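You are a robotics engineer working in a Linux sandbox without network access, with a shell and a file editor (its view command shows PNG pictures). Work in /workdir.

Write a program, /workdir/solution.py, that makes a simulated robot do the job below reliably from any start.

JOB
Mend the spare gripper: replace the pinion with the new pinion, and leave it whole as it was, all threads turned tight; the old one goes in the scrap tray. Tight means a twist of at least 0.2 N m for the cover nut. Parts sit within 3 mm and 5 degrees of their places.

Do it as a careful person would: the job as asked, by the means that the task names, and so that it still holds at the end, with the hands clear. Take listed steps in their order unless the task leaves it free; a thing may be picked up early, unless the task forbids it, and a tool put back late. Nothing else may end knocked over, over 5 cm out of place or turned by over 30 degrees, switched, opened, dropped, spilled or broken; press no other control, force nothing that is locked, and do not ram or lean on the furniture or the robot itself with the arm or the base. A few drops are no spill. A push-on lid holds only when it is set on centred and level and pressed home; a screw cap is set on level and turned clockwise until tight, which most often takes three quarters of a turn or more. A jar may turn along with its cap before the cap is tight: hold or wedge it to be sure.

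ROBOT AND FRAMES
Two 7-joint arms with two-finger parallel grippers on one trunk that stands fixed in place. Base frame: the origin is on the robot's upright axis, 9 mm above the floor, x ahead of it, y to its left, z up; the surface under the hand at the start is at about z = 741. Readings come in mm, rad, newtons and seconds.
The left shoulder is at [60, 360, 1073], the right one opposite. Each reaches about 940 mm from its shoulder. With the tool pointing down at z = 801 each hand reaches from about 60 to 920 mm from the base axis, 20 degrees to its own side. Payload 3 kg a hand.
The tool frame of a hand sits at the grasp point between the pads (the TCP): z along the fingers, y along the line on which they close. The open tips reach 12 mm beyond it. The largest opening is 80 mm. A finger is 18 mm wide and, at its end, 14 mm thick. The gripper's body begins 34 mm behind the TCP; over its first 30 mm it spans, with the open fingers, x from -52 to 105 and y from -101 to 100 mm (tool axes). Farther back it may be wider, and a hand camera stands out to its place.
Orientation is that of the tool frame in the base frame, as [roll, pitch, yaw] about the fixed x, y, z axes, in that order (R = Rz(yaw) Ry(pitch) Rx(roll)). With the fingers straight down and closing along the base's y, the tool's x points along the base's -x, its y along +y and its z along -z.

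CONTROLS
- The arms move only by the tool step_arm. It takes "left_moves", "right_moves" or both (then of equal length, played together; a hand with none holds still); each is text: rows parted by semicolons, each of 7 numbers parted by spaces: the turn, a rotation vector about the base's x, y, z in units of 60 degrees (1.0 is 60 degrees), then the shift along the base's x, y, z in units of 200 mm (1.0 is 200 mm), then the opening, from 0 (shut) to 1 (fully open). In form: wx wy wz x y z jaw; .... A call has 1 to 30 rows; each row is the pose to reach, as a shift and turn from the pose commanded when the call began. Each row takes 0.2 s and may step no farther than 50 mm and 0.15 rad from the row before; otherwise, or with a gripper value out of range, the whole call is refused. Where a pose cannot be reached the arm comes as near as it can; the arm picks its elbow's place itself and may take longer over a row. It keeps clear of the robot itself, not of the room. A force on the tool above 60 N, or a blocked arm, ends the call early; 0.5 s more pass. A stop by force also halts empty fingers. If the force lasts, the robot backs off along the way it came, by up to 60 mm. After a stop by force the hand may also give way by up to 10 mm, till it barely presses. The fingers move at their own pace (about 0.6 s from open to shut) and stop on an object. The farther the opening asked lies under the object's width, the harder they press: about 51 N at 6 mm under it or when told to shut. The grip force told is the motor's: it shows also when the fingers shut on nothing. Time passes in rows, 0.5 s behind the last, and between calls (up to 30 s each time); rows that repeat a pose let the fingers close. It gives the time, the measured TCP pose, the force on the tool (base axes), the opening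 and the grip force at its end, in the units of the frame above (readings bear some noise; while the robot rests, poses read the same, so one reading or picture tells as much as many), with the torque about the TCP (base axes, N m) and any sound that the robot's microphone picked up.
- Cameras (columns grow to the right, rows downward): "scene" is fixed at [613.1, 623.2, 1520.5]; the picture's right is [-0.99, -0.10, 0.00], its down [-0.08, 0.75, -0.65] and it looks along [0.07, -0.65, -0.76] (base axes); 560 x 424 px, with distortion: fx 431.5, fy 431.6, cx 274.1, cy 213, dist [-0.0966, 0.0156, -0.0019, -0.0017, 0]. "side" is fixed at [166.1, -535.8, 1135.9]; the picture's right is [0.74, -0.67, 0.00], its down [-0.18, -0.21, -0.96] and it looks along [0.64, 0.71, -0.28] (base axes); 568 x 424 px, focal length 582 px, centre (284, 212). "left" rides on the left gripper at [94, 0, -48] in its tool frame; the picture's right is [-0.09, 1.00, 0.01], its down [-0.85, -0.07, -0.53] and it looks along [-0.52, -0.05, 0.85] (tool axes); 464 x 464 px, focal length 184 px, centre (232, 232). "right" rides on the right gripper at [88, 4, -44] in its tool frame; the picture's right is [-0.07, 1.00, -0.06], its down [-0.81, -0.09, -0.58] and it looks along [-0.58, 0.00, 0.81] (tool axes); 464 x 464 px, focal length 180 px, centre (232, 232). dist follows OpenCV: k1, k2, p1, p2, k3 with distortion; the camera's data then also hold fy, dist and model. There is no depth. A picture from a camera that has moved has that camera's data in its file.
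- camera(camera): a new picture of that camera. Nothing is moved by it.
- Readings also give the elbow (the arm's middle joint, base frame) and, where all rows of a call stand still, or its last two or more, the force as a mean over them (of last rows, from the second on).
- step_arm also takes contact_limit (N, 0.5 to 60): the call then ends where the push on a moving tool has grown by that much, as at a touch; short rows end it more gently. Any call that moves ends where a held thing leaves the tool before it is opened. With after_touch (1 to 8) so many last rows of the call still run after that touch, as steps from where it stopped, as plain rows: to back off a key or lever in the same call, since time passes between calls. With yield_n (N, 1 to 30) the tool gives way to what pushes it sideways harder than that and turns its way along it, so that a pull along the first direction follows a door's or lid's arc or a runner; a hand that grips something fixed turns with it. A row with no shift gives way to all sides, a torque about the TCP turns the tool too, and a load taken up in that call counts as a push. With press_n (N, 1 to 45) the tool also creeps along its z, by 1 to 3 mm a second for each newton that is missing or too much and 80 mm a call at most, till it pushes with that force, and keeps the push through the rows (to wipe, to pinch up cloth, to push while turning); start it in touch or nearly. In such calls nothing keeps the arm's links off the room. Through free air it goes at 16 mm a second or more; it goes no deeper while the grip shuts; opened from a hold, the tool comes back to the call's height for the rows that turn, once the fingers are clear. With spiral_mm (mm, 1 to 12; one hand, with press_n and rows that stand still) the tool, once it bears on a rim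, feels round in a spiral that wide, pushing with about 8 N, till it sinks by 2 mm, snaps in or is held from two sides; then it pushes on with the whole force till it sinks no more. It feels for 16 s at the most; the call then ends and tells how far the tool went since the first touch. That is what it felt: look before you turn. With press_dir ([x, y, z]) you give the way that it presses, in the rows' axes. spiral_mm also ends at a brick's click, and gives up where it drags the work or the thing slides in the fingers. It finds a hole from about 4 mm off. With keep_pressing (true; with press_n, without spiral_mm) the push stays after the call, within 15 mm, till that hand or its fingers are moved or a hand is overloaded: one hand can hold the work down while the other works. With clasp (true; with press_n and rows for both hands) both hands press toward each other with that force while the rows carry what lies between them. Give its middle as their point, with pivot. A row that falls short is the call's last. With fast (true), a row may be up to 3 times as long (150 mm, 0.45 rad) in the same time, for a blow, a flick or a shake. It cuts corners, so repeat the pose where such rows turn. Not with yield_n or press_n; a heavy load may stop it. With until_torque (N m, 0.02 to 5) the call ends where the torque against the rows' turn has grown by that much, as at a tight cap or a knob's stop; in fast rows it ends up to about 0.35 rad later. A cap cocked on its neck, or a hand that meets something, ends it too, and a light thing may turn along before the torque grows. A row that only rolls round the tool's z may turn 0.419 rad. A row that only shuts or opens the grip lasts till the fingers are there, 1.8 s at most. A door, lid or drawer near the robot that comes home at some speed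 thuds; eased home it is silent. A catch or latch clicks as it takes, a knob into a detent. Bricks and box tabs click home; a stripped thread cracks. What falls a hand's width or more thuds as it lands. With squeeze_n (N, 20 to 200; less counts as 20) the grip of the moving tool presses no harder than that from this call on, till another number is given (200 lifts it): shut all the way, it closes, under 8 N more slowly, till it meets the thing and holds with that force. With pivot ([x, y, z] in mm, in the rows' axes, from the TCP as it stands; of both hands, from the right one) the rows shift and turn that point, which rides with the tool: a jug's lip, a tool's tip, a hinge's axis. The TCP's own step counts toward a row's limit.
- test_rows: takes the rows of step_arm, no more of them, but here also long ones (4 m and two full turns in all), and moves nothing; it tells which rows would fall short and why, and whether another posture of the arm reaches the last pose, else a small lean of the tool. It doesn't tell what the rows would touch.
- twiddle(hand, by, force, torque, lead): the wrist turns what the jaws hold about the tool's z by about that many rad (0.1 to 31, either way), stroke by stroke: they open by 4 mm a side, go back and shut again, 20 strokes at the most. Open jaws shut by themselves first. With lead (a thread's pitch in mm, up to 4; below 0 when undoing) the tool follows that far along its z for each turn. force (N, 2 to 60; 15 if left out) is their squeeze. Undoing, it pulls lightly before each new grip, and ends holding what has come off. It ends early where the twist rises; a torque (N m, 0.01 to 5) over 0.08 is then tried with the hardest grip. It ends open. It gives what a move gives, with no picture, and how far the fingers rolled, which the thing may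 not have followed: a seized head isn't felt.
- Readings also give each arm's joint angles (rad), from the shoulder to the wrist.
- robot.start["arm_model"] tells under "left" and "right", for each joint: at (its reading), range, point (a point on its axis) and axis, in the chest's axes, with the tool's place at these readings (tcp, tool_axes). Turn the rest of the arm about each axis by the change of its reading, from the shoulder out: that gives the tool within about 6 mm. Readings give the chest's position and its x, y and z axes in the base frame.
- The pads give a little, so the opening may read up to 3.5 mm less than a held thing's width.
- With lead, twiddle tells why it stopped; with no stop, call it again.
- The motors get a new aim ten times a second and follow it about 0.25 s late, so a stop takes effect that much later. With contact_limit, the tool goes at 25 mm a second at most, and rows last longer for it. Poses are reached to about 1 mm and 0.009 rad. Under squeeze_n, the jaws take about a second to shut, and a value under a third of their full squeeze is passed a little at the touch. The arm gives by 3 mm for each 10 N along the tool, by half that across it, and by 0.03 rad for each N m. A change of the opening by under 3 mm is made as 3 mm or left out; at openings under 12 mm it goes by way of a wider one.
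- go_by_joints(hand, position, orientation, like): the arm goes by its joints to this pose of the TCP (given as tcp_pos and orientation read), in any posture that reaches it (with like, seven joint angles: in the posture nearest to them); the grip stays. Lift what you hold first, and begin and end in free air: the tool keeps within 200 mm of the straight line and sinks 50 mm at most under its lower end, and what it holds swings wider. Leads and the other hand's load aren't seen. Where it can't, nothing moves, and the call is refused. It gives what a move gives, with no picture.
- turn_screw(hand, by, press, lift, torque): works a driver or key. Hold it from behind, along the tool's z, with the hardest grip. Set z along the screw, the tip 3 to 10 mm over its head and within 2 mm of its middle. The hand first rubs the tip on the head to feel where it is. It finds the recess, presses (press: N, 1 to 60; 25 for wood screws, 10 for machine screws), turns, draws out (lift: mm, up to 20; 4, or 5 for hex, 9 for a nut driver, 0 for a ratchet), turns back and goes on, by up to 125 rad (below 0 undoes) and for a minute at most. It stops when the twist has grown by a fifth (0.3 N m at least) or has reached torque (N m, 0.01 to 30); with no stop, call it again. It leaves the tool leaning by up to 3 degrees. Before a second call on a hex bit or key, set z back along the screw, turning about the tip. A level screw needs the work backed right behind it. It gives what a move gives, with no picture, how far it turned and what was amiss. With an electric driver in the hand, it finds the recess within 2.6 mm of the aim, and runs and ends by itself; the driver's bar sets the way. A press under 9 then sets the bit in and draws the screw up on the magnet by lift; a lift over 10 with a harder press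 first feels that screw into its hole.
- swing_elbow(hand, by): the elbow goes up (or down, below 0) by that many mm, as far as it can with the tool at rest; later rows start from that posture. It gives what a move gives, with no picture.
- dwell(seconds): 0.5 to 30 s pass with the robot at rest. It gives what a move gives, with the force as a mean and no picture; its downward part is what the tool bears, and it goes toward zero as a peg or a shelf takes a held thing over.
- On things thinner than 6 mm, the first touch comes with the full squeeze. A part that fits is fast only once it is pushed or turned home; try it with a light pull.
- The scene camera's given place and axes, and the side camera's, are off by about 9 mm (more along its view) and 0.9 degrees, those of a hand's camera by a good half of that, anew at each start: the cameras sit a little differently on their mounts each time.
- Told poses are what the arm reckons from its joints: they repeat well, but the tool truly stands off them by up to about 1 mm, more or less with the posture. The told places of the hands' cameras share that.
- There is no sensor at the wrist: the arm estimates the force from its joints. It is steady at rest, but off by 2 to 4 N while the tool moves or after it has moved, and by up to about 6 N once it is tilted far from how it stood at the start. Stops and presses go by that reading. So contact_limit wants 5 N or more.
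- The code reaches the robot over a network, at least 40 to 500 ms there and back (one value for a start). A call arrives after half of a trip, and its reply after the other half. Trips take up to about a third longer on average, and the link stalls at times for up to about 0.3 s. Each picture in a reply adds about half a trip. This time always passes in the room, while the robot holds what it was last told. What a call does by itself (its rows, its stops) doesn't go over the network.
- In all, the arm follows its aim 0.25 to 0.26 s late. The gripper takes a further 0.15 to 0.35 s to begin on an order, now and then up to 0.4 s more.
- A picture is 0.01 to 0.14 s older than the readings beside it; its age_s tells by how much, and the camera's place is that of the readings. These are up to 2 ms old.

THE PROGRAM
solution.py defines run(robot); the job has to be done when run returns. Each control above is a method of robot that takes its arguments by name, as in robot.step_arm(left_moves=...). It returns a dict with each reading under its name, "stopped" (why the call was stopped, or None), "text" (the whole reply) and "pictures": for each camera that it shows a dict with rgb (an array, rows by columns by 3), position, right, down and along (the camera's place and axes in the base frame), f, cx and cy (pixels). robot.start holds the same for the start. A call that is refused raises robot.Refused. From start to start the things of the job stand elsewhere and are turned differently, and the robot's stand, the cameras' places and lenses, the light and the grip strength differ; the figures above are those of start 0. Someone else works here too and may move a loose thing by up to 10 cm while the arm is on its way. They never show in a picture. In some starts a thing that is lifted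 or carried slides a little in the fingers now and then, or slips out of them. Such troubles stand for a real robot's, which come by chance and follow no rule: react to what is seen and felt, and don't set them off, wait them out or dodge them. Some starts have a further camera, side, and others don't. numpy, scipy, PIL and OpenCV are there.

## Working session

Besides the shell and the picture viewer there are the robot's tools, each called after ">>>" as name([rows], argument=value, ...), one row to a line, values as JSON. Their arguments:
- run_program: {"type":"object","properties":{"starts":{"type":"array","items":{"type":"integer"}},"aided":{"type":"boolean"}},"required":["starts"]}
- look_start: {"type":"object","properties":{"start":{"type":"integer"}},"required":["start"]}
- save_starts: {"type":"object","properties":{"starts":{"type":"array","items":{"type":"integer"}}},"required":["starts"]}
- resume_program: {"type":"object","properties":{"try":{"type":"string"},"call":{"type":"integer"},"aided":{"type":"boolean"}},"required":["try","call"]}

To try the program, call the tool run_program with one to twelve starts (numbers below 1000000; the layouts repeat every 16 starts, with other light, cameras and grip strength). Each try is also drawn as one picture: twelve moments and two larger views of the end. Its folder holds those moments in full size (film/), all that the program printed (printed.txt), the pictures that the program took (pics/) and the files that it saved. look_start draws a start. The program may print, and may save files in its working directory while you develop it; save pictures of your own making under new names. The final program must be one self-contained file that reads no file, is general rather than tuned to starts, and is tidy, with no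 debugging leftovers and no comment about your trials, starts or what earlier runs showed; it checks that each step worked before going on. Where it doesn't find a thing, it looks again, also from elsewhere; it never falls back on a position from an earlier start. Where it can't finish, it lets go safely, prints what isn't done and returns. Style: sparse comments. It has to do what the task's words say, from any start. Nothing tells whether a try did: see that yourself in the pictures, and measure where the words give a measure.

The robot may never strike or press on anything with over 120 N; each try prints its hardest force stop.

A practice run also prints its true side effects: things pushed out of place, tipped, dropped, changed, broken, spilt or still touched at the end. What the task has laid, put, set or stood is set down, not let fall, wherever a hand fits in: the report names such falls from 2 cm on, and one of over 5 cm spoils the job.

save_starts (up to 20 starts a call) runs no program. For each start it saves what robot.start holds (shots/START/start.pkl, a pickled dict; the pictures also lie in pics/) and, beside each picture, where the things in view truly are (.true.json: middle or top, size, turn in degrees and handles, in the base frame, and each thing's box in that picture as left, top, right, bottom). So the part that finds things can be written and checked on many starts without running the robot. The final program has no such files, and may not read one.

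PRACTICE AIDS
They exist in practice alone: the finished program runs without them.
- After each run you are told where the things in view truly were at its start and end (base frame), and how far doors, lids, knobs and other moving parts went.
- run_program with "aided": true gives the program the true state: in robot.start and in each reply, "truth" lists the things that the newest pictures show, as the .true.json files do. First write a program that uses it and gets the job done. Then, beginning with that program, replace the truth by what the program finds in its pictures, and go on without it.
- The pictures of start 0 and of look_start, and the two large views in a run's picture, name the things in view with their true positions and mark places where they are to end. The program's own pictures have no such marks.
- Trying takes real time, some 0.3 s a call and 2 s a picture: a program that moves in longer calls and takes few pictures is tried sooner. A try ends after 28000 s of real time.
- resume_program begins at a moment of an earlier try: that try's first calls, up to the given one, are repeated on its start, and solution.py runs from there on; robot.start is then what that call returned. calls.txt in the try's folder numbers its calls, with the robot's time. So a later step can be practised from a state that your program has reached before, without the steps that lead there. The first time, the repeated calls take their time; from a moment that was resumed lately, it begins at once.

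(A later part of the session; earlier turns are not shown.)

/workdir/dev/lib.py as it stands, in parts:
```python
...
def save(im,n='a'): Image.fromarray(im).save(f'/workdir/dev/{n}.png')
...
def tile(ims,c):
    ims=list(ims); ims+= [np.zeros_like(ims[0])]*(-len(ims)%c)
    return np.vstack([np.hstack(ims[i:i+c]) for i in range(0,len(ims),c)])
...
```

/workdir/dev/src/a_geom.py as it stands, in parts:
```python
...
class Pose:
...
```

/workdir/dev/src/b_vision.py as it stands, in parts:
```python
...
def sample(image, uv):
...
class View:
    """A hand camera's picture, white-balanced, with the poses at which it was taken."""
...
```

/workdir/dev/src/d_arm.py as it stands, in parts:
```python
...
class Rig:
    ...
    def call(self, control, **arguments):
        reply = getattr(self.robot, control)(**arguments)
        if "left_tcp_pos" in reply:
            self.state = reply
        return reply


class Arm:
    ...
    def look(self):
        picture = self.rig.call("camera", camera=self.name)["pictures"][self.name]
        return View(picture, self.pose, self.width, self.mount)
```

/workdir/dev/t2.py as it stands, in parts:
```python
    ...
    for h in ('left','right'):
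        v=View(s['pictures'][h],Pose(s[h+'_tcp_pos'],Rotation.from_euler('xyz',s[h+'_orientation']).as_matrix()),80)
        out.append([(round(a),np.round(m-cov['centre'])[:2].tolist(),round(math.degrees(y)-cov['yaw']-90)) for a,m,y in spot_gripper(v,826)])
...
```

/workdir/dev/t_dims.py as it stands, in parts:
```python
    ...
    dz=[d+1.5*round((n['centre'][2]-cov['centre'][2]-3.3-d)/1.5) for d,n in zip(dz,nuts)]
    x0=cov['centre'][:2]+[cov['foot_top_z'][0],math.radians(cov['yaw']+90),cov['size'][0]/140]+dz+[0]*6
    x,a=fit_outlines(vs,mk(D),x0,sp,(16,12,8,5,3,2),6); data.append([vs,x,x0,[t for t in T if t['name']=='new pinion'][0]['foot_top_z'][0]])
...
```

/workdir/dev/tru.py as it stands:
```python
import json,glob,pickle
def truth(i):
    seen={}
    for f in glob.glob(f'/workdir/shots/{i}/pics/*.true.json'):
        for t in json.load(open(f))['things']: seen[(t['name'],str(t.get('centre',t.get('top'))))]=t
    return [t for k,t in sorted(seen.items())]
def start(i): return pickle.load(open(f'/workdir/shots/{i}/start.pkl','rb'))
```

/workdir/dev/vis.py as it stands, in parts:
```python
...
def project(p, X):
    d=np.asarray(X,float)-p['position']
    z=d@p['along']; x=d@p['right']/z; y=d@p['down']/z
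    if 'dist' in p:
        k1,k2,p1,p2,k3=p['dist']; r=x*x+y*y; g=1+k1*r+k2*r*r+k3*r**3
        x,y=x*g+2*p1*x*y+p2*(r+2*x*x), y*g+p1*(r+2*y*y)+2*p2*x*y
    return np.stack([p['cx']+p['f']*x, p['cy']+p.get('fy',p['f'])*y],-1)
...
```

>>> run_program(starts=[13,8,1,9], aided=true)

```text
start 13: the program ran to its end; ended at 314 s after 188 calls; force stops 0; side effects: none; picture: runs/018_start13/film.png
truly, at the start (base frame, mm): new pinion middle [684.0, -205.0, 754.0], turned -107.0 degrees; gear cover middle [689.0, -75.0, 815.0], turned -93.0 degrees; cover nut middle [692.0, -21.0, 820.0], turned 108.0 degrees; cover nut middle [687.0, -129.0, 818.0], turned -93.0 degrees; scrap tray inside top [578.0, 240.0, 746.0], turned -104.0 degrees; scrap tray middle [578.0, 240.0, 755.0], turned -104.0 degrees
truly, at the end (base frame, mm): new pinion middle [684.0, -205.0, 754.0], turned -107.0 degrees; gear cover middle [689.0, -75.0, 815.0], turned -93.0 degrees; cover nut middle [692.0, -21.0, 820.0], turned 108.0 degrees; cover nut middle [687.0, -129.0, 818.0], turned -116.0 degrees; scrap tray inside top [578.0, 240.0, 746.0], turned -104.0 degrees; scrap tray middle [578.0, 240.0, 755.0], turned -104.0 degrees
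CRASH <run_path>.Failed: the left arm did not get there: it fell short

start 8: the program ran to its end; ended at 267 s after 188 calls; force stops 0; side effects: none; picture: runs/018_start8/film.png
truly, at the start (base frame, mm): new pinion middle [609.0, -225.0, 759.0], turned 150.0 degrees; gear cover middle [697.0, -25.0, 817.0], turned -84.0 degrees; cover nut middle [692.0, 26.0, 821.0], turned -84.0 degrees; cover nut middle [702.0, -76.0, 821.0], turned -84.0 degrees; scrap tray inside top [613.0, 269.0, 751.0], turned -65.0 degrees; scrap tray middle [613.0, 269.0, 761.0], turned -65.0 degrees; gripper leaflet middle [918.0, -134.0, 886.0], turned -96.0 degrees
truly, at the end (base frame, mm): new pinion middle [609.0, -225.0, 759.0], turned 150.0 degrees; gear cover middle [697.0, -25.0, 817.0], turned -84.0 degrees; cover nut middle [692.0, 26.0, 821.0], turned -84.0 degrees; cover nut middle [702.0, -76.0, 821.0], turned -145.0 degrees; scrap tray inside top [613.0, 269.0, 751.0], turned -65.0 degrees; scrap tray middle [613.0, 269.0, 761.0], turned -65.0 degrees
CRASH <run_path>.Failed: the left arm did not get there: it fell short

start 1: the program ran to its end; ended at 310 s after 176 calls; force stops 1, the hardest at 85 N; side effects: none; picture: runs/018_start1/film.png
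truly, at the start (base frame, mm): new pinion middle [379.0, -340.0, 757.0], turned 132.0 degrees; gear cover middle [645.0, -155.0, 814.0], turned -96.0 degrees; cover nut middle [650.0, -105.0, 818.0], turned -179.0 degrees; cover nut middle [640.0, -205.0, 817.0], turned -96.0 degrees; scrap tray inside top [732.0, 120.0, 750.0], turned -97.0 degrees
truly, at the end (base frame, mm): new pinion middle [379.0, -340.0, 757.0], turned 132.0 degrees; gear cover middle [645.0, -155.0, 814.0], turned -96.0 degrees; cover nut middle [650.0, -105.0, 818.0], turned -179.0 degrees; cover nut middle [640.0, -205.0, 817.0], turned -141.0 degrees; scrap tray inside top [732.0, 120.0, 750.0], turned -97.0 degrees
CRASH <run_path>.Failed: the left arm did not get there: stopped in row 2 (left hand): the force on the tool passed its limit at 85 N (the readings are from

start 9: the program ran to its end; ended at 331 s after 189 calls; force stops 0; side effects: none; picture: runs/018_start9/film.png
truly, at the start (base frame, mm): new pinion middle [657.0, -96.0, 768.0], turned 23.0 degrees; gear cover middle [801.0, 112.0, 830.0], turned -83.0 degrees; cover nut middle [795.0, 166.0, 833.0], turned -83.0 degrees; cover nut middle [807.0, 59.0, 833.0], turned -83.0 degrees; scrap tray inside top [825.0, 404.0, 760.0], turned -128.0 degrees
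truly, at the end (base frame, mm): new pinion middle [657.0, -96.0, 768.0], turned 23.0 degrees; gear cover middle [801.0, 112.0, 830.0], turned -83.0 degrees; cover nut middle [795.0, 166.0, 833.0], turned -83.0 degrees; cover nut middle [807.0, 59.0, 833.0], turned -156.0 degrees; scrap tray inside top [825.0, 404.0, 760.0], turned -128.0 degrees; scrap tray middle [825.0, 404.0, 769.0], turned -128.0 degrees
CRASH <run_path>.Failed: the left arm did not get there: it fell short
```

```bash
cd /workdir/runs; for s in 13 8 1 9; do echo == $s; sed -n '/strokes/,$p' 018_start$s/log.txt | grep "^X\|TRUE" | sed 's/.*TRUE.*cover nut[^y]*\(y[-0-9]*\).*/\1/' | tr '\n' ' ' | sed 's/ X/\nX/g' | cut -c1-400; echo; done; grep "~" 018_start9/log.txt | head -8 | cut -c1-300
```

```text
== 13
y-112
X 0 0.07 -0.17 -0.12 0.21 0.42 0.28 0.21 -0.04 0.30 0.41 0.52 0.52 0.44 0.39 0.19 F [ 0.1 -0.5  0. ] 46.6 27.7 y-113
X 0 0.15 0.08 0.45 0.41 0.21 0.39 0.29 0.11 F [ 0.  -0.1  0.4] 47.0 27.7
X 0 0.15 0.12 0.29 0.09 F [0.2 0.2 0.7] 47.0 27.7
X 0 0.15 0.13 0.29 0.16 F [ 0.4 -0.9  1.4] 47.3 27.7
X 0 0.15 -0.06 0.42 0.19 F [0.1 0.5 0.1] 46.5 27.7
X 0 0.06 0.05 0.31 0.18 F [-0.1  0.9  0.1] 47.1 27.7
X 0 0.06 0.10 0.43 0.20 F [ 0.1 -0.5  0.9] 47.0 27.7
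X 0 0.06 0.02 0.40 0.13 F [1.  1.5 0.2] 47.2 27.7 y-114
X -3 0.15 -0.17 0.60 0.26 -0.02 0.36 0.47 0.24 F [-0.9  3.  -0.2] 47.0 27.7
X -3 0.06 0.12 0.38 0.13 F [1.4 2.  0. ] 47.1 27.7
X -3 0.06 0.12 0.47 0.20 F [-0.8  0.6  0.6] 47.4 27.7
X 3 0.15 -0.11 0.61 0.42 0.26 0.39 0.36 0.28 F [-2.8 -1.2  2. ] 47.0 27.7 y-115
X 0 2.4 0.13 0.50 0.25 F [-0.1  0.1 -0.3] 47.3 27.7
X 0 2.4 0.02 0.39 0.25 F [ 0.9  0.7 -0.2] 47.0 27.7 y-116
X 0 0.6 -0.13 -0.13 0.04 0.67 0.45 0.23 F [-1.8 -0.9  1.5] 47.0 27.7
X lean 0 tcp height 12.5 [ 0.2  0.4 -0.1  2.5  0.3  0.2 -0.3]
X lean 20 tcp height 14.7 [-0.3  0.5  0.3  2.7  0.4 -0.4 -0.4]
X lean 30 tcp height 62.5 [-0.2  0.4  0.1  2.8 -0.  -0.6 -0.1] 

== 8
y-118
X 0 0.07 0.00 -0.13 0.01 0.23 -0.05 0.30 0.19 0.39 0.48 0.36 0.42 0.50 0.78 0.34 F [-2.  -3.6 -0.8] 62.8 25.8 y-134
X 0 0.15 -0.61 0.46 0.60 1.03 1.23 0.89 0.19 F [ 0.4 -2.4  0.9] 63.0 26.7 y-135
X 0 0.15 0.03 0.73 0.45 F [-1.6 -5.4  2.7] 62.6 26.7
X 0 0.15 0.23 0.84 0.18 F [-1.  -3.1 -0.1] 63.2 26.7
X 0 0.15 0.22 0.71 0.31 F [-2.6 -3.9  0.3] 63.0 26.7 y-136
X 0 0.06 0.19 0.91 0.54 F [-1.5 -4.7  0.9] 62.5 26.7
X 0 0.06 0.06 0.89 0.61 F [-0.1 -3.3 -0.3] 63.3 26.7 y-137
X 0 0.06 -0.15 0.81 0.49 F [-0.1 -3.8 -0.9] 62.9 26.4 y-138
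X -3 0.15 0.42 1.04 0.97 0.82 1.06 1.13 0.44 F [ 3.4 -1.4  0.9] 62.8 26.7
X -3 0.06 0.30 1.05 0.59 F [-4.8 -4.   0. ] 62.9 26.7 y-139
X -3 0.06 0.13 1.01 0.47 F [-3.1 -3.8  0.5] 62.7 26.7 y-140
X 3 0.15 0.18 1.17 0.83 0.72 0.88 1.08 0.44 F [-2.5 -5.2 -0.1] 63.3 26.4 y-142
X 0 2.4 -0.21 1.02 0.56 F [ 0.2 -3.4 -0.8] 62.4 26.4 y-143
X 0 2.4 0.03 1.20 0.65 F [-3.3 -5.2  1.3] 62.5 26.1 y-145
X 0 0.6 -0.43 0.42 0.49 0.67 0.95 0.57 F [-0.1 -2.2  0.9] 63.1 26.1
X lean 0 tcp height 12.2 [ 0.2  0.4 -0.1  2.5  0.3  0.2 -0.3]
X lean 20 tcp height 14.7 [-0.3  0.5  0.3  2.7  0.4 -0.4 -0.4]
X lean 30 tcp height 58.7 [-0.2  0.4  0.1  2.8 -0.  -0.6 -0.1] 

== 1
y-125
X 0 0.07 0.07 0.19 0.06 0.29 0.05 0.48 0.53 0.50 0.34 0.30 0.52 0.53 0.61 0.26 F [ 0.7  1.5 -1.3] 41.9 25.5 y-131
X 0 0.15 0.04 0.52 0.68 0.63 0.48 0.27 -0.18 F [0.5 0.6 0. ] 41.8 25.5
X 0 0.15 0.14 0.34 0.00 F [-0.5  0.1  0.6] 41.6 25.5 y-132
X 0 0.15 0.10 0.33 0.22 F [0.7 2.  1.7] 42.0 25.5
X 0 0.15 -0.11 0.20 0.01 F [ 0.2  0.9 -0.6] 42.1 25.5
X 0 0.06 0.06 0.39 -0.03 F [0.3 1.  2. ] 42.2 25.5
X 0 0.06 -0.19 0.31 0.02 F [0.8 1.  1.3] 41.9 25.5
X 0 0.06 0.06 0.25 0.00 F [0.1 0.4 1.6] 42.2 25.5 y-136
X -3 0.15 0.04 0.46 0.45 0.51 0.49 0.30 -0.03 F [0.3 0.7 0.5] 41.4 25.9 y-137
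X -3 0.06 -0.06 0.44 0.02 F [0.3 1.4 1.2] 42.1 26.0
X -3 0.06 0.08 0.28 0.00 F [-1.9  0.9  2.3] 42.0 26.0 y-138
X 3 0.15 0.14 0.40 0.14 0.68 0.63 0.48 0.07 F [-0.2  1.1 -0.5] 41.6 25.9
X 0 2.4 0.51 0.41 -0.04 F [-0.4 -0.3  2.2] 42.1 25.9 y-139
X 0 2.4 0.02 0.27 0.08 F [-2.7 -0.3  1.9] 41.6 25.9 y-141
X 0 0.6 0.03 0.94 0.74 0.62 0.45 0.24 F [-1.9 -0.8 -0.1] 42.1 26.0 

== 9
y-125
X 0 0.07 0.09 -0.02 0.35 -0.10 0.40 0.24 0.40 0.55 0.68 0.75 0.98 1.03 0.80 0.36 F [-0.4 -0.2 -0.4] 47.9 28.1 y-137
X 0 0.15 0.29 0.65 0.74 0.77 0.74 1.09 0.41 F [ 8.1 -1.8  0.5] 47.6 27.8 y-138
X 0 0.15 -0.28 1.27 0.12 F [-3.2  1.2  2.6] 48.0 27.8 y-139
X 0 0.15 -0.07 1.03 0.06 F [-4.4  2.3  3.5] 47.5 27.4 y-140
X 0 0.15 0.11 0.86 0.54 F [ 2.8 -3.2  0.4] 47.1 27.4 y-141
X 0 0.06 0.59 1.04 0.57 F [ 2.8 -2.1  0. ] 47.8 27.4
X 0 0.06 -0.72 0.91 0.49 F [ 3.3 -0.4  0.6] 48.8 27.4 y-142
X 0 0.06 0.30 1.05 0.95 F [ 5.6 -2.2 -1.2] 48.0 27.4 y-144
X -3 0.15 0.42 0.81 1.21 1.02 0.93 0.40 0.44 F [2.1 0.5 0.6] 48.1 27.8 y-145
X -3 0.06 -0.16 0.39 -0.44 F [-5.5  2.7  2.6] 48.3 27.8
X -3 0.06 0.49 0.71 -0.42 F [-5.6  1.1  2.5] 47.9 27.8 y-147
X 3 0.15 -0.48 0.95 0.99 1.04 1.03 0.83 0.02 F [0.3 1.2 0.4] 47.3 27.8 y-150
X 0 2.4 -0.31 0.72 0.30 F [ 4.8 -3.3 -0.8] 48.1 27.8 y-153
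X 0 2.4 0.10 1.01 0.18 F [-2.6 -1.7  1.9] 47.8 28.1 y-156
X 0 0.6 -0.29 0.95 1.22 0.66 0.88 0.26 F [ 6.  -3.4  0. ] 47.7 28.1
X lean 0 tcp height 13.1 [-0.1  0.4  0.   2.6 -0.1  0.2  0. ]
X lean 20 tcp height 15.5 [-0.1  0.5  0.   2.7 -0.  -0.4 -0. ]
X lean 30 tcp height 50.5 [-0.1  0.4  0.1  2.8 -0.  -0.6 -0.1] 

 176    ~ left {} every row is in reach None F None T None w None
 178    ~ left {'contact_limit': 7} stopped in row 22 (left hand): touch [500.0, 379.7, 768.9] F [0.3, -0.4, 0.4] T [0.02, 0.17, 0.05] w 30.0
 180    ~ left {} every row is in reach None F None T None w None
 182    ~ left {'contact_limit': 7} stopped in row 21 (left hand): touch [500.4, 379.4, 771.3] F [0.7, 1.8, 0.1] T [-0.16, 0.17, -0.07] w 30.0
 184    ~ left {} every row is in reach None F None T None w None
 186    ~ left {'contact_limit': 7} left hand out of reach, approached as far as the arm can: row 8 (row 8: joint 6 at its end (1 is at the shoulder); short by 4.0 mm and 0.0 rad) [500.8, 379.7, 806.3] F [0.7, 1.3, -0.6] T [-0.08, 0.27, -0.09] w 30.0
 188    ~ left {} left hand would fall short: row 1 (row 1: joint 6 at its end (1 is at the shoulder); short by 1.0 mm and 0.157 rad; another posture of the arm reaches the last pose) None F None T None w None
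 189    ~ left {} left hand out of reach, approached as far as the arm can: row 1 (row 1: joint 6 at its end (1 is at the shoulder); short by 1.0 mm and 0.07 rad) [500.5, 380.0, 827.0] F [0.7, 1.4, -1.4] T [0.02, 0.16, -0.18] w 30.0
```

View /workdir/runs/018_start1/film.png

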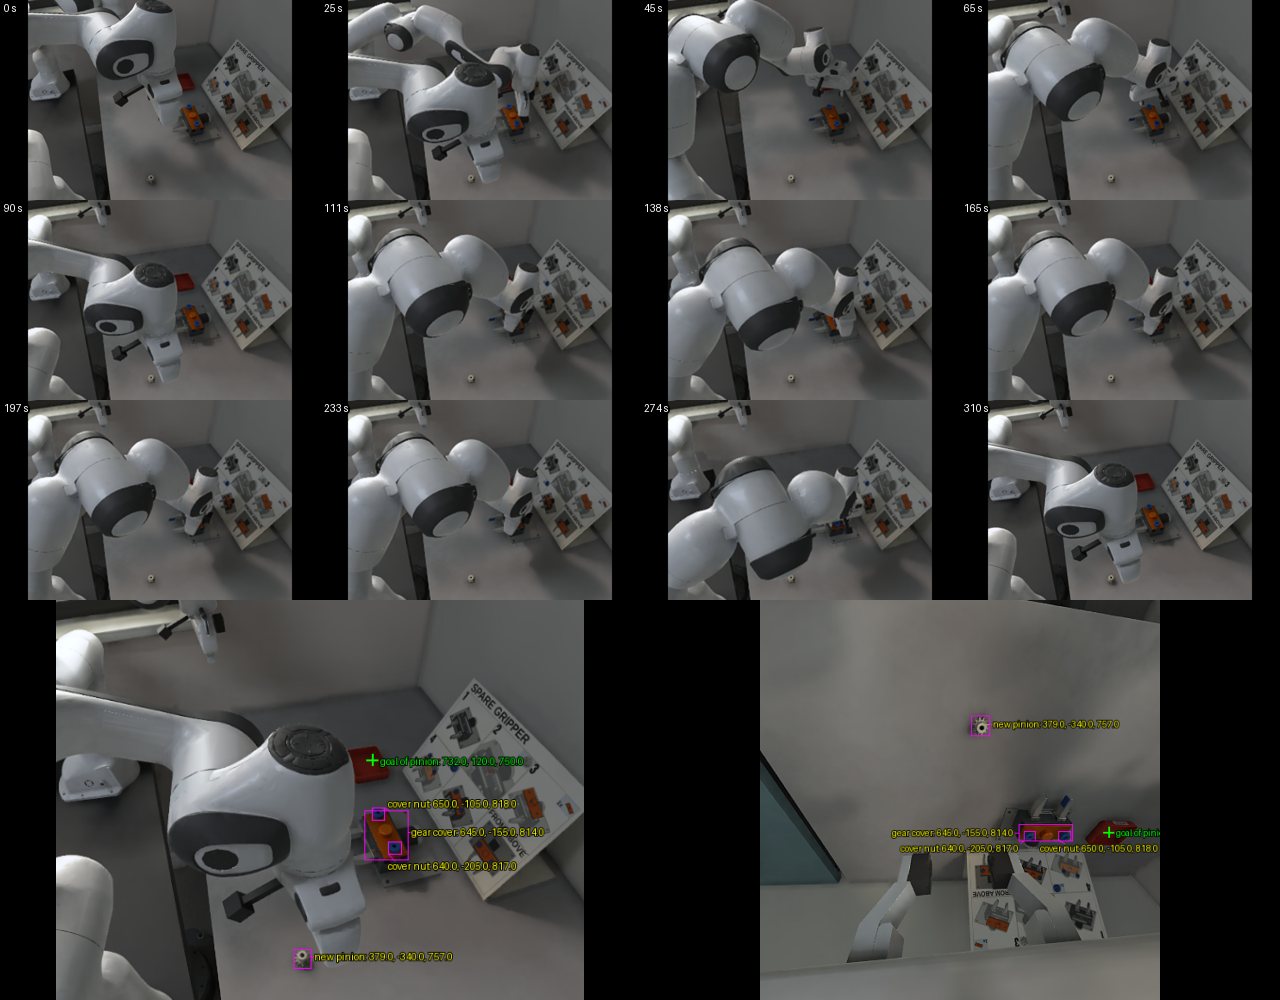

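```bash
cd /workdir/dev; cat > t3.py <<'E'
from lib import *
from tru import start
ims=[]
for i in range(16):
    im=start(i)['pictures']['scene']['rgb'].astype(np.float32); im=np.clip(im*110/np.median(im),0,255).astype(np.uint8)
    im=cv2.resize(im,(448,339)); cv2.putText(im,str(i),(5,25),0,0.9,(0,255,0),2); ims.append(im)
save(tile(ims,4))
E
python t3.py
```

```text
(no output)
```

View /workdir/dev/a.png

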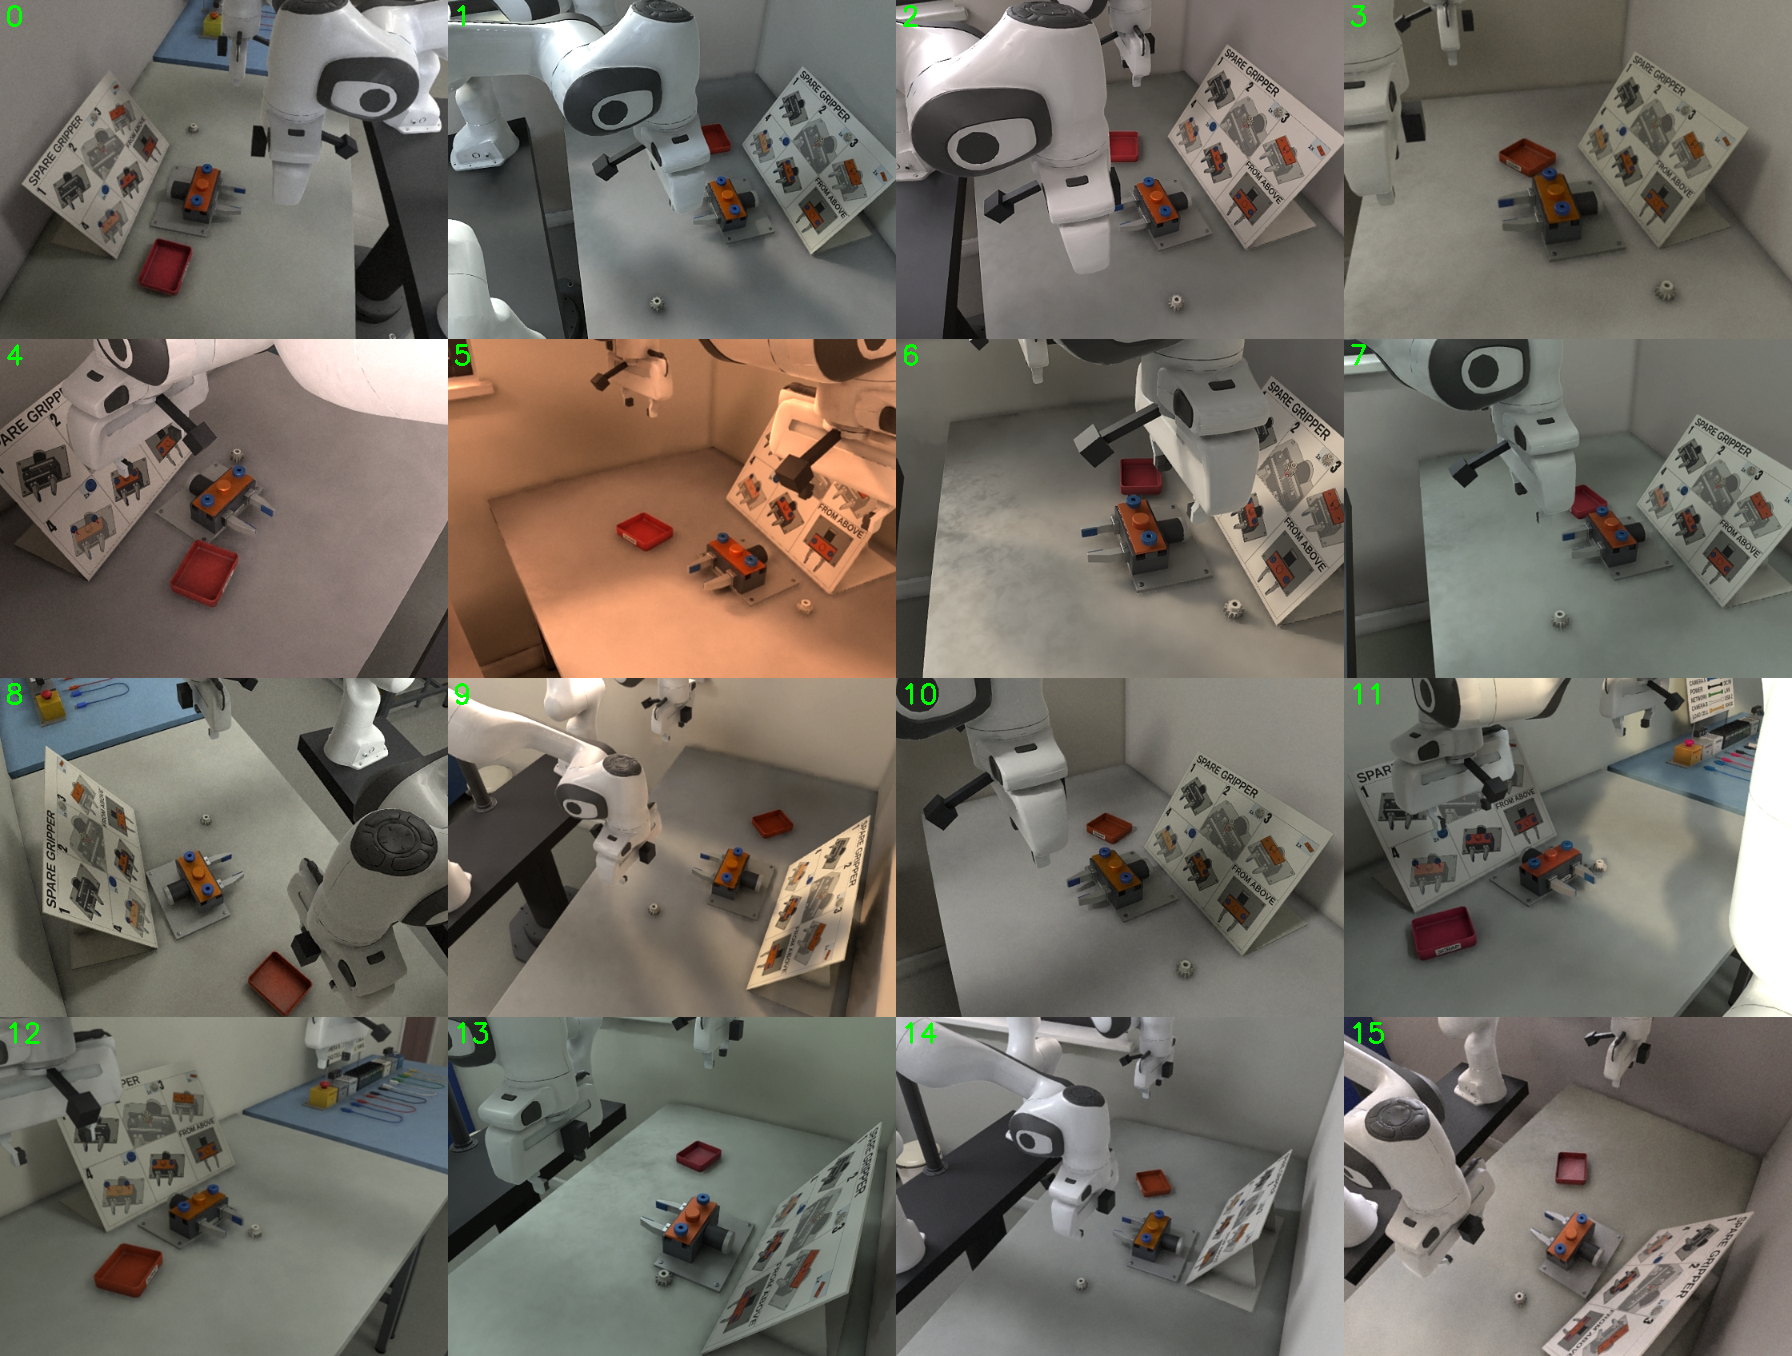

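```bash
cd /workdir/dev; cat > t3.py <<'E'
from lib import *
from tru import start,truth
ims=[]
for i in range(16):
    s=start(i); z=[t for t in truth(i) if t['name']=='new pinion'][0]['foot_top_z'][0]
    X,Y=np.meshgrid(np.arange(1250,150,-3.3),np.arange(850,-750,-3.3),indexing='ij'); P=np.stack([X,Y,X*0+z],-1)
    out=[]
    for h in('left','right'):
        v=View(s['pictures'][h],Pose(s[h+'_tcp_pos'],Rotation.from_euler('xyz',s[h+'_orientation']).as_matrix()),80)
        out.append(np.clip(sample(v.rgb,v.project(P))*120,0,255).astype(np.uint8))
    im=np.where((Y>0)[...,None],*out).copy()
    for y in range(-600,801,100): cv2.line(im,(int((850-y)/3.3),320 if y%500 else 0),(int((850-y)/3.3),333),(0,255,0),1)
    for x in range(200,1201,100): cv2.line(im,(0,int((1250-x)/3.3)),(8 if x%500 else 25,int((1250-x)/3.3)),(0,255,0),1)
    cv2.putText(im,str(i),(25,25),0,0.9,(0,255,0),2); ims.append(im)
save(tile(ims,4))
E
python t3.py
```

```text
(no output)
```

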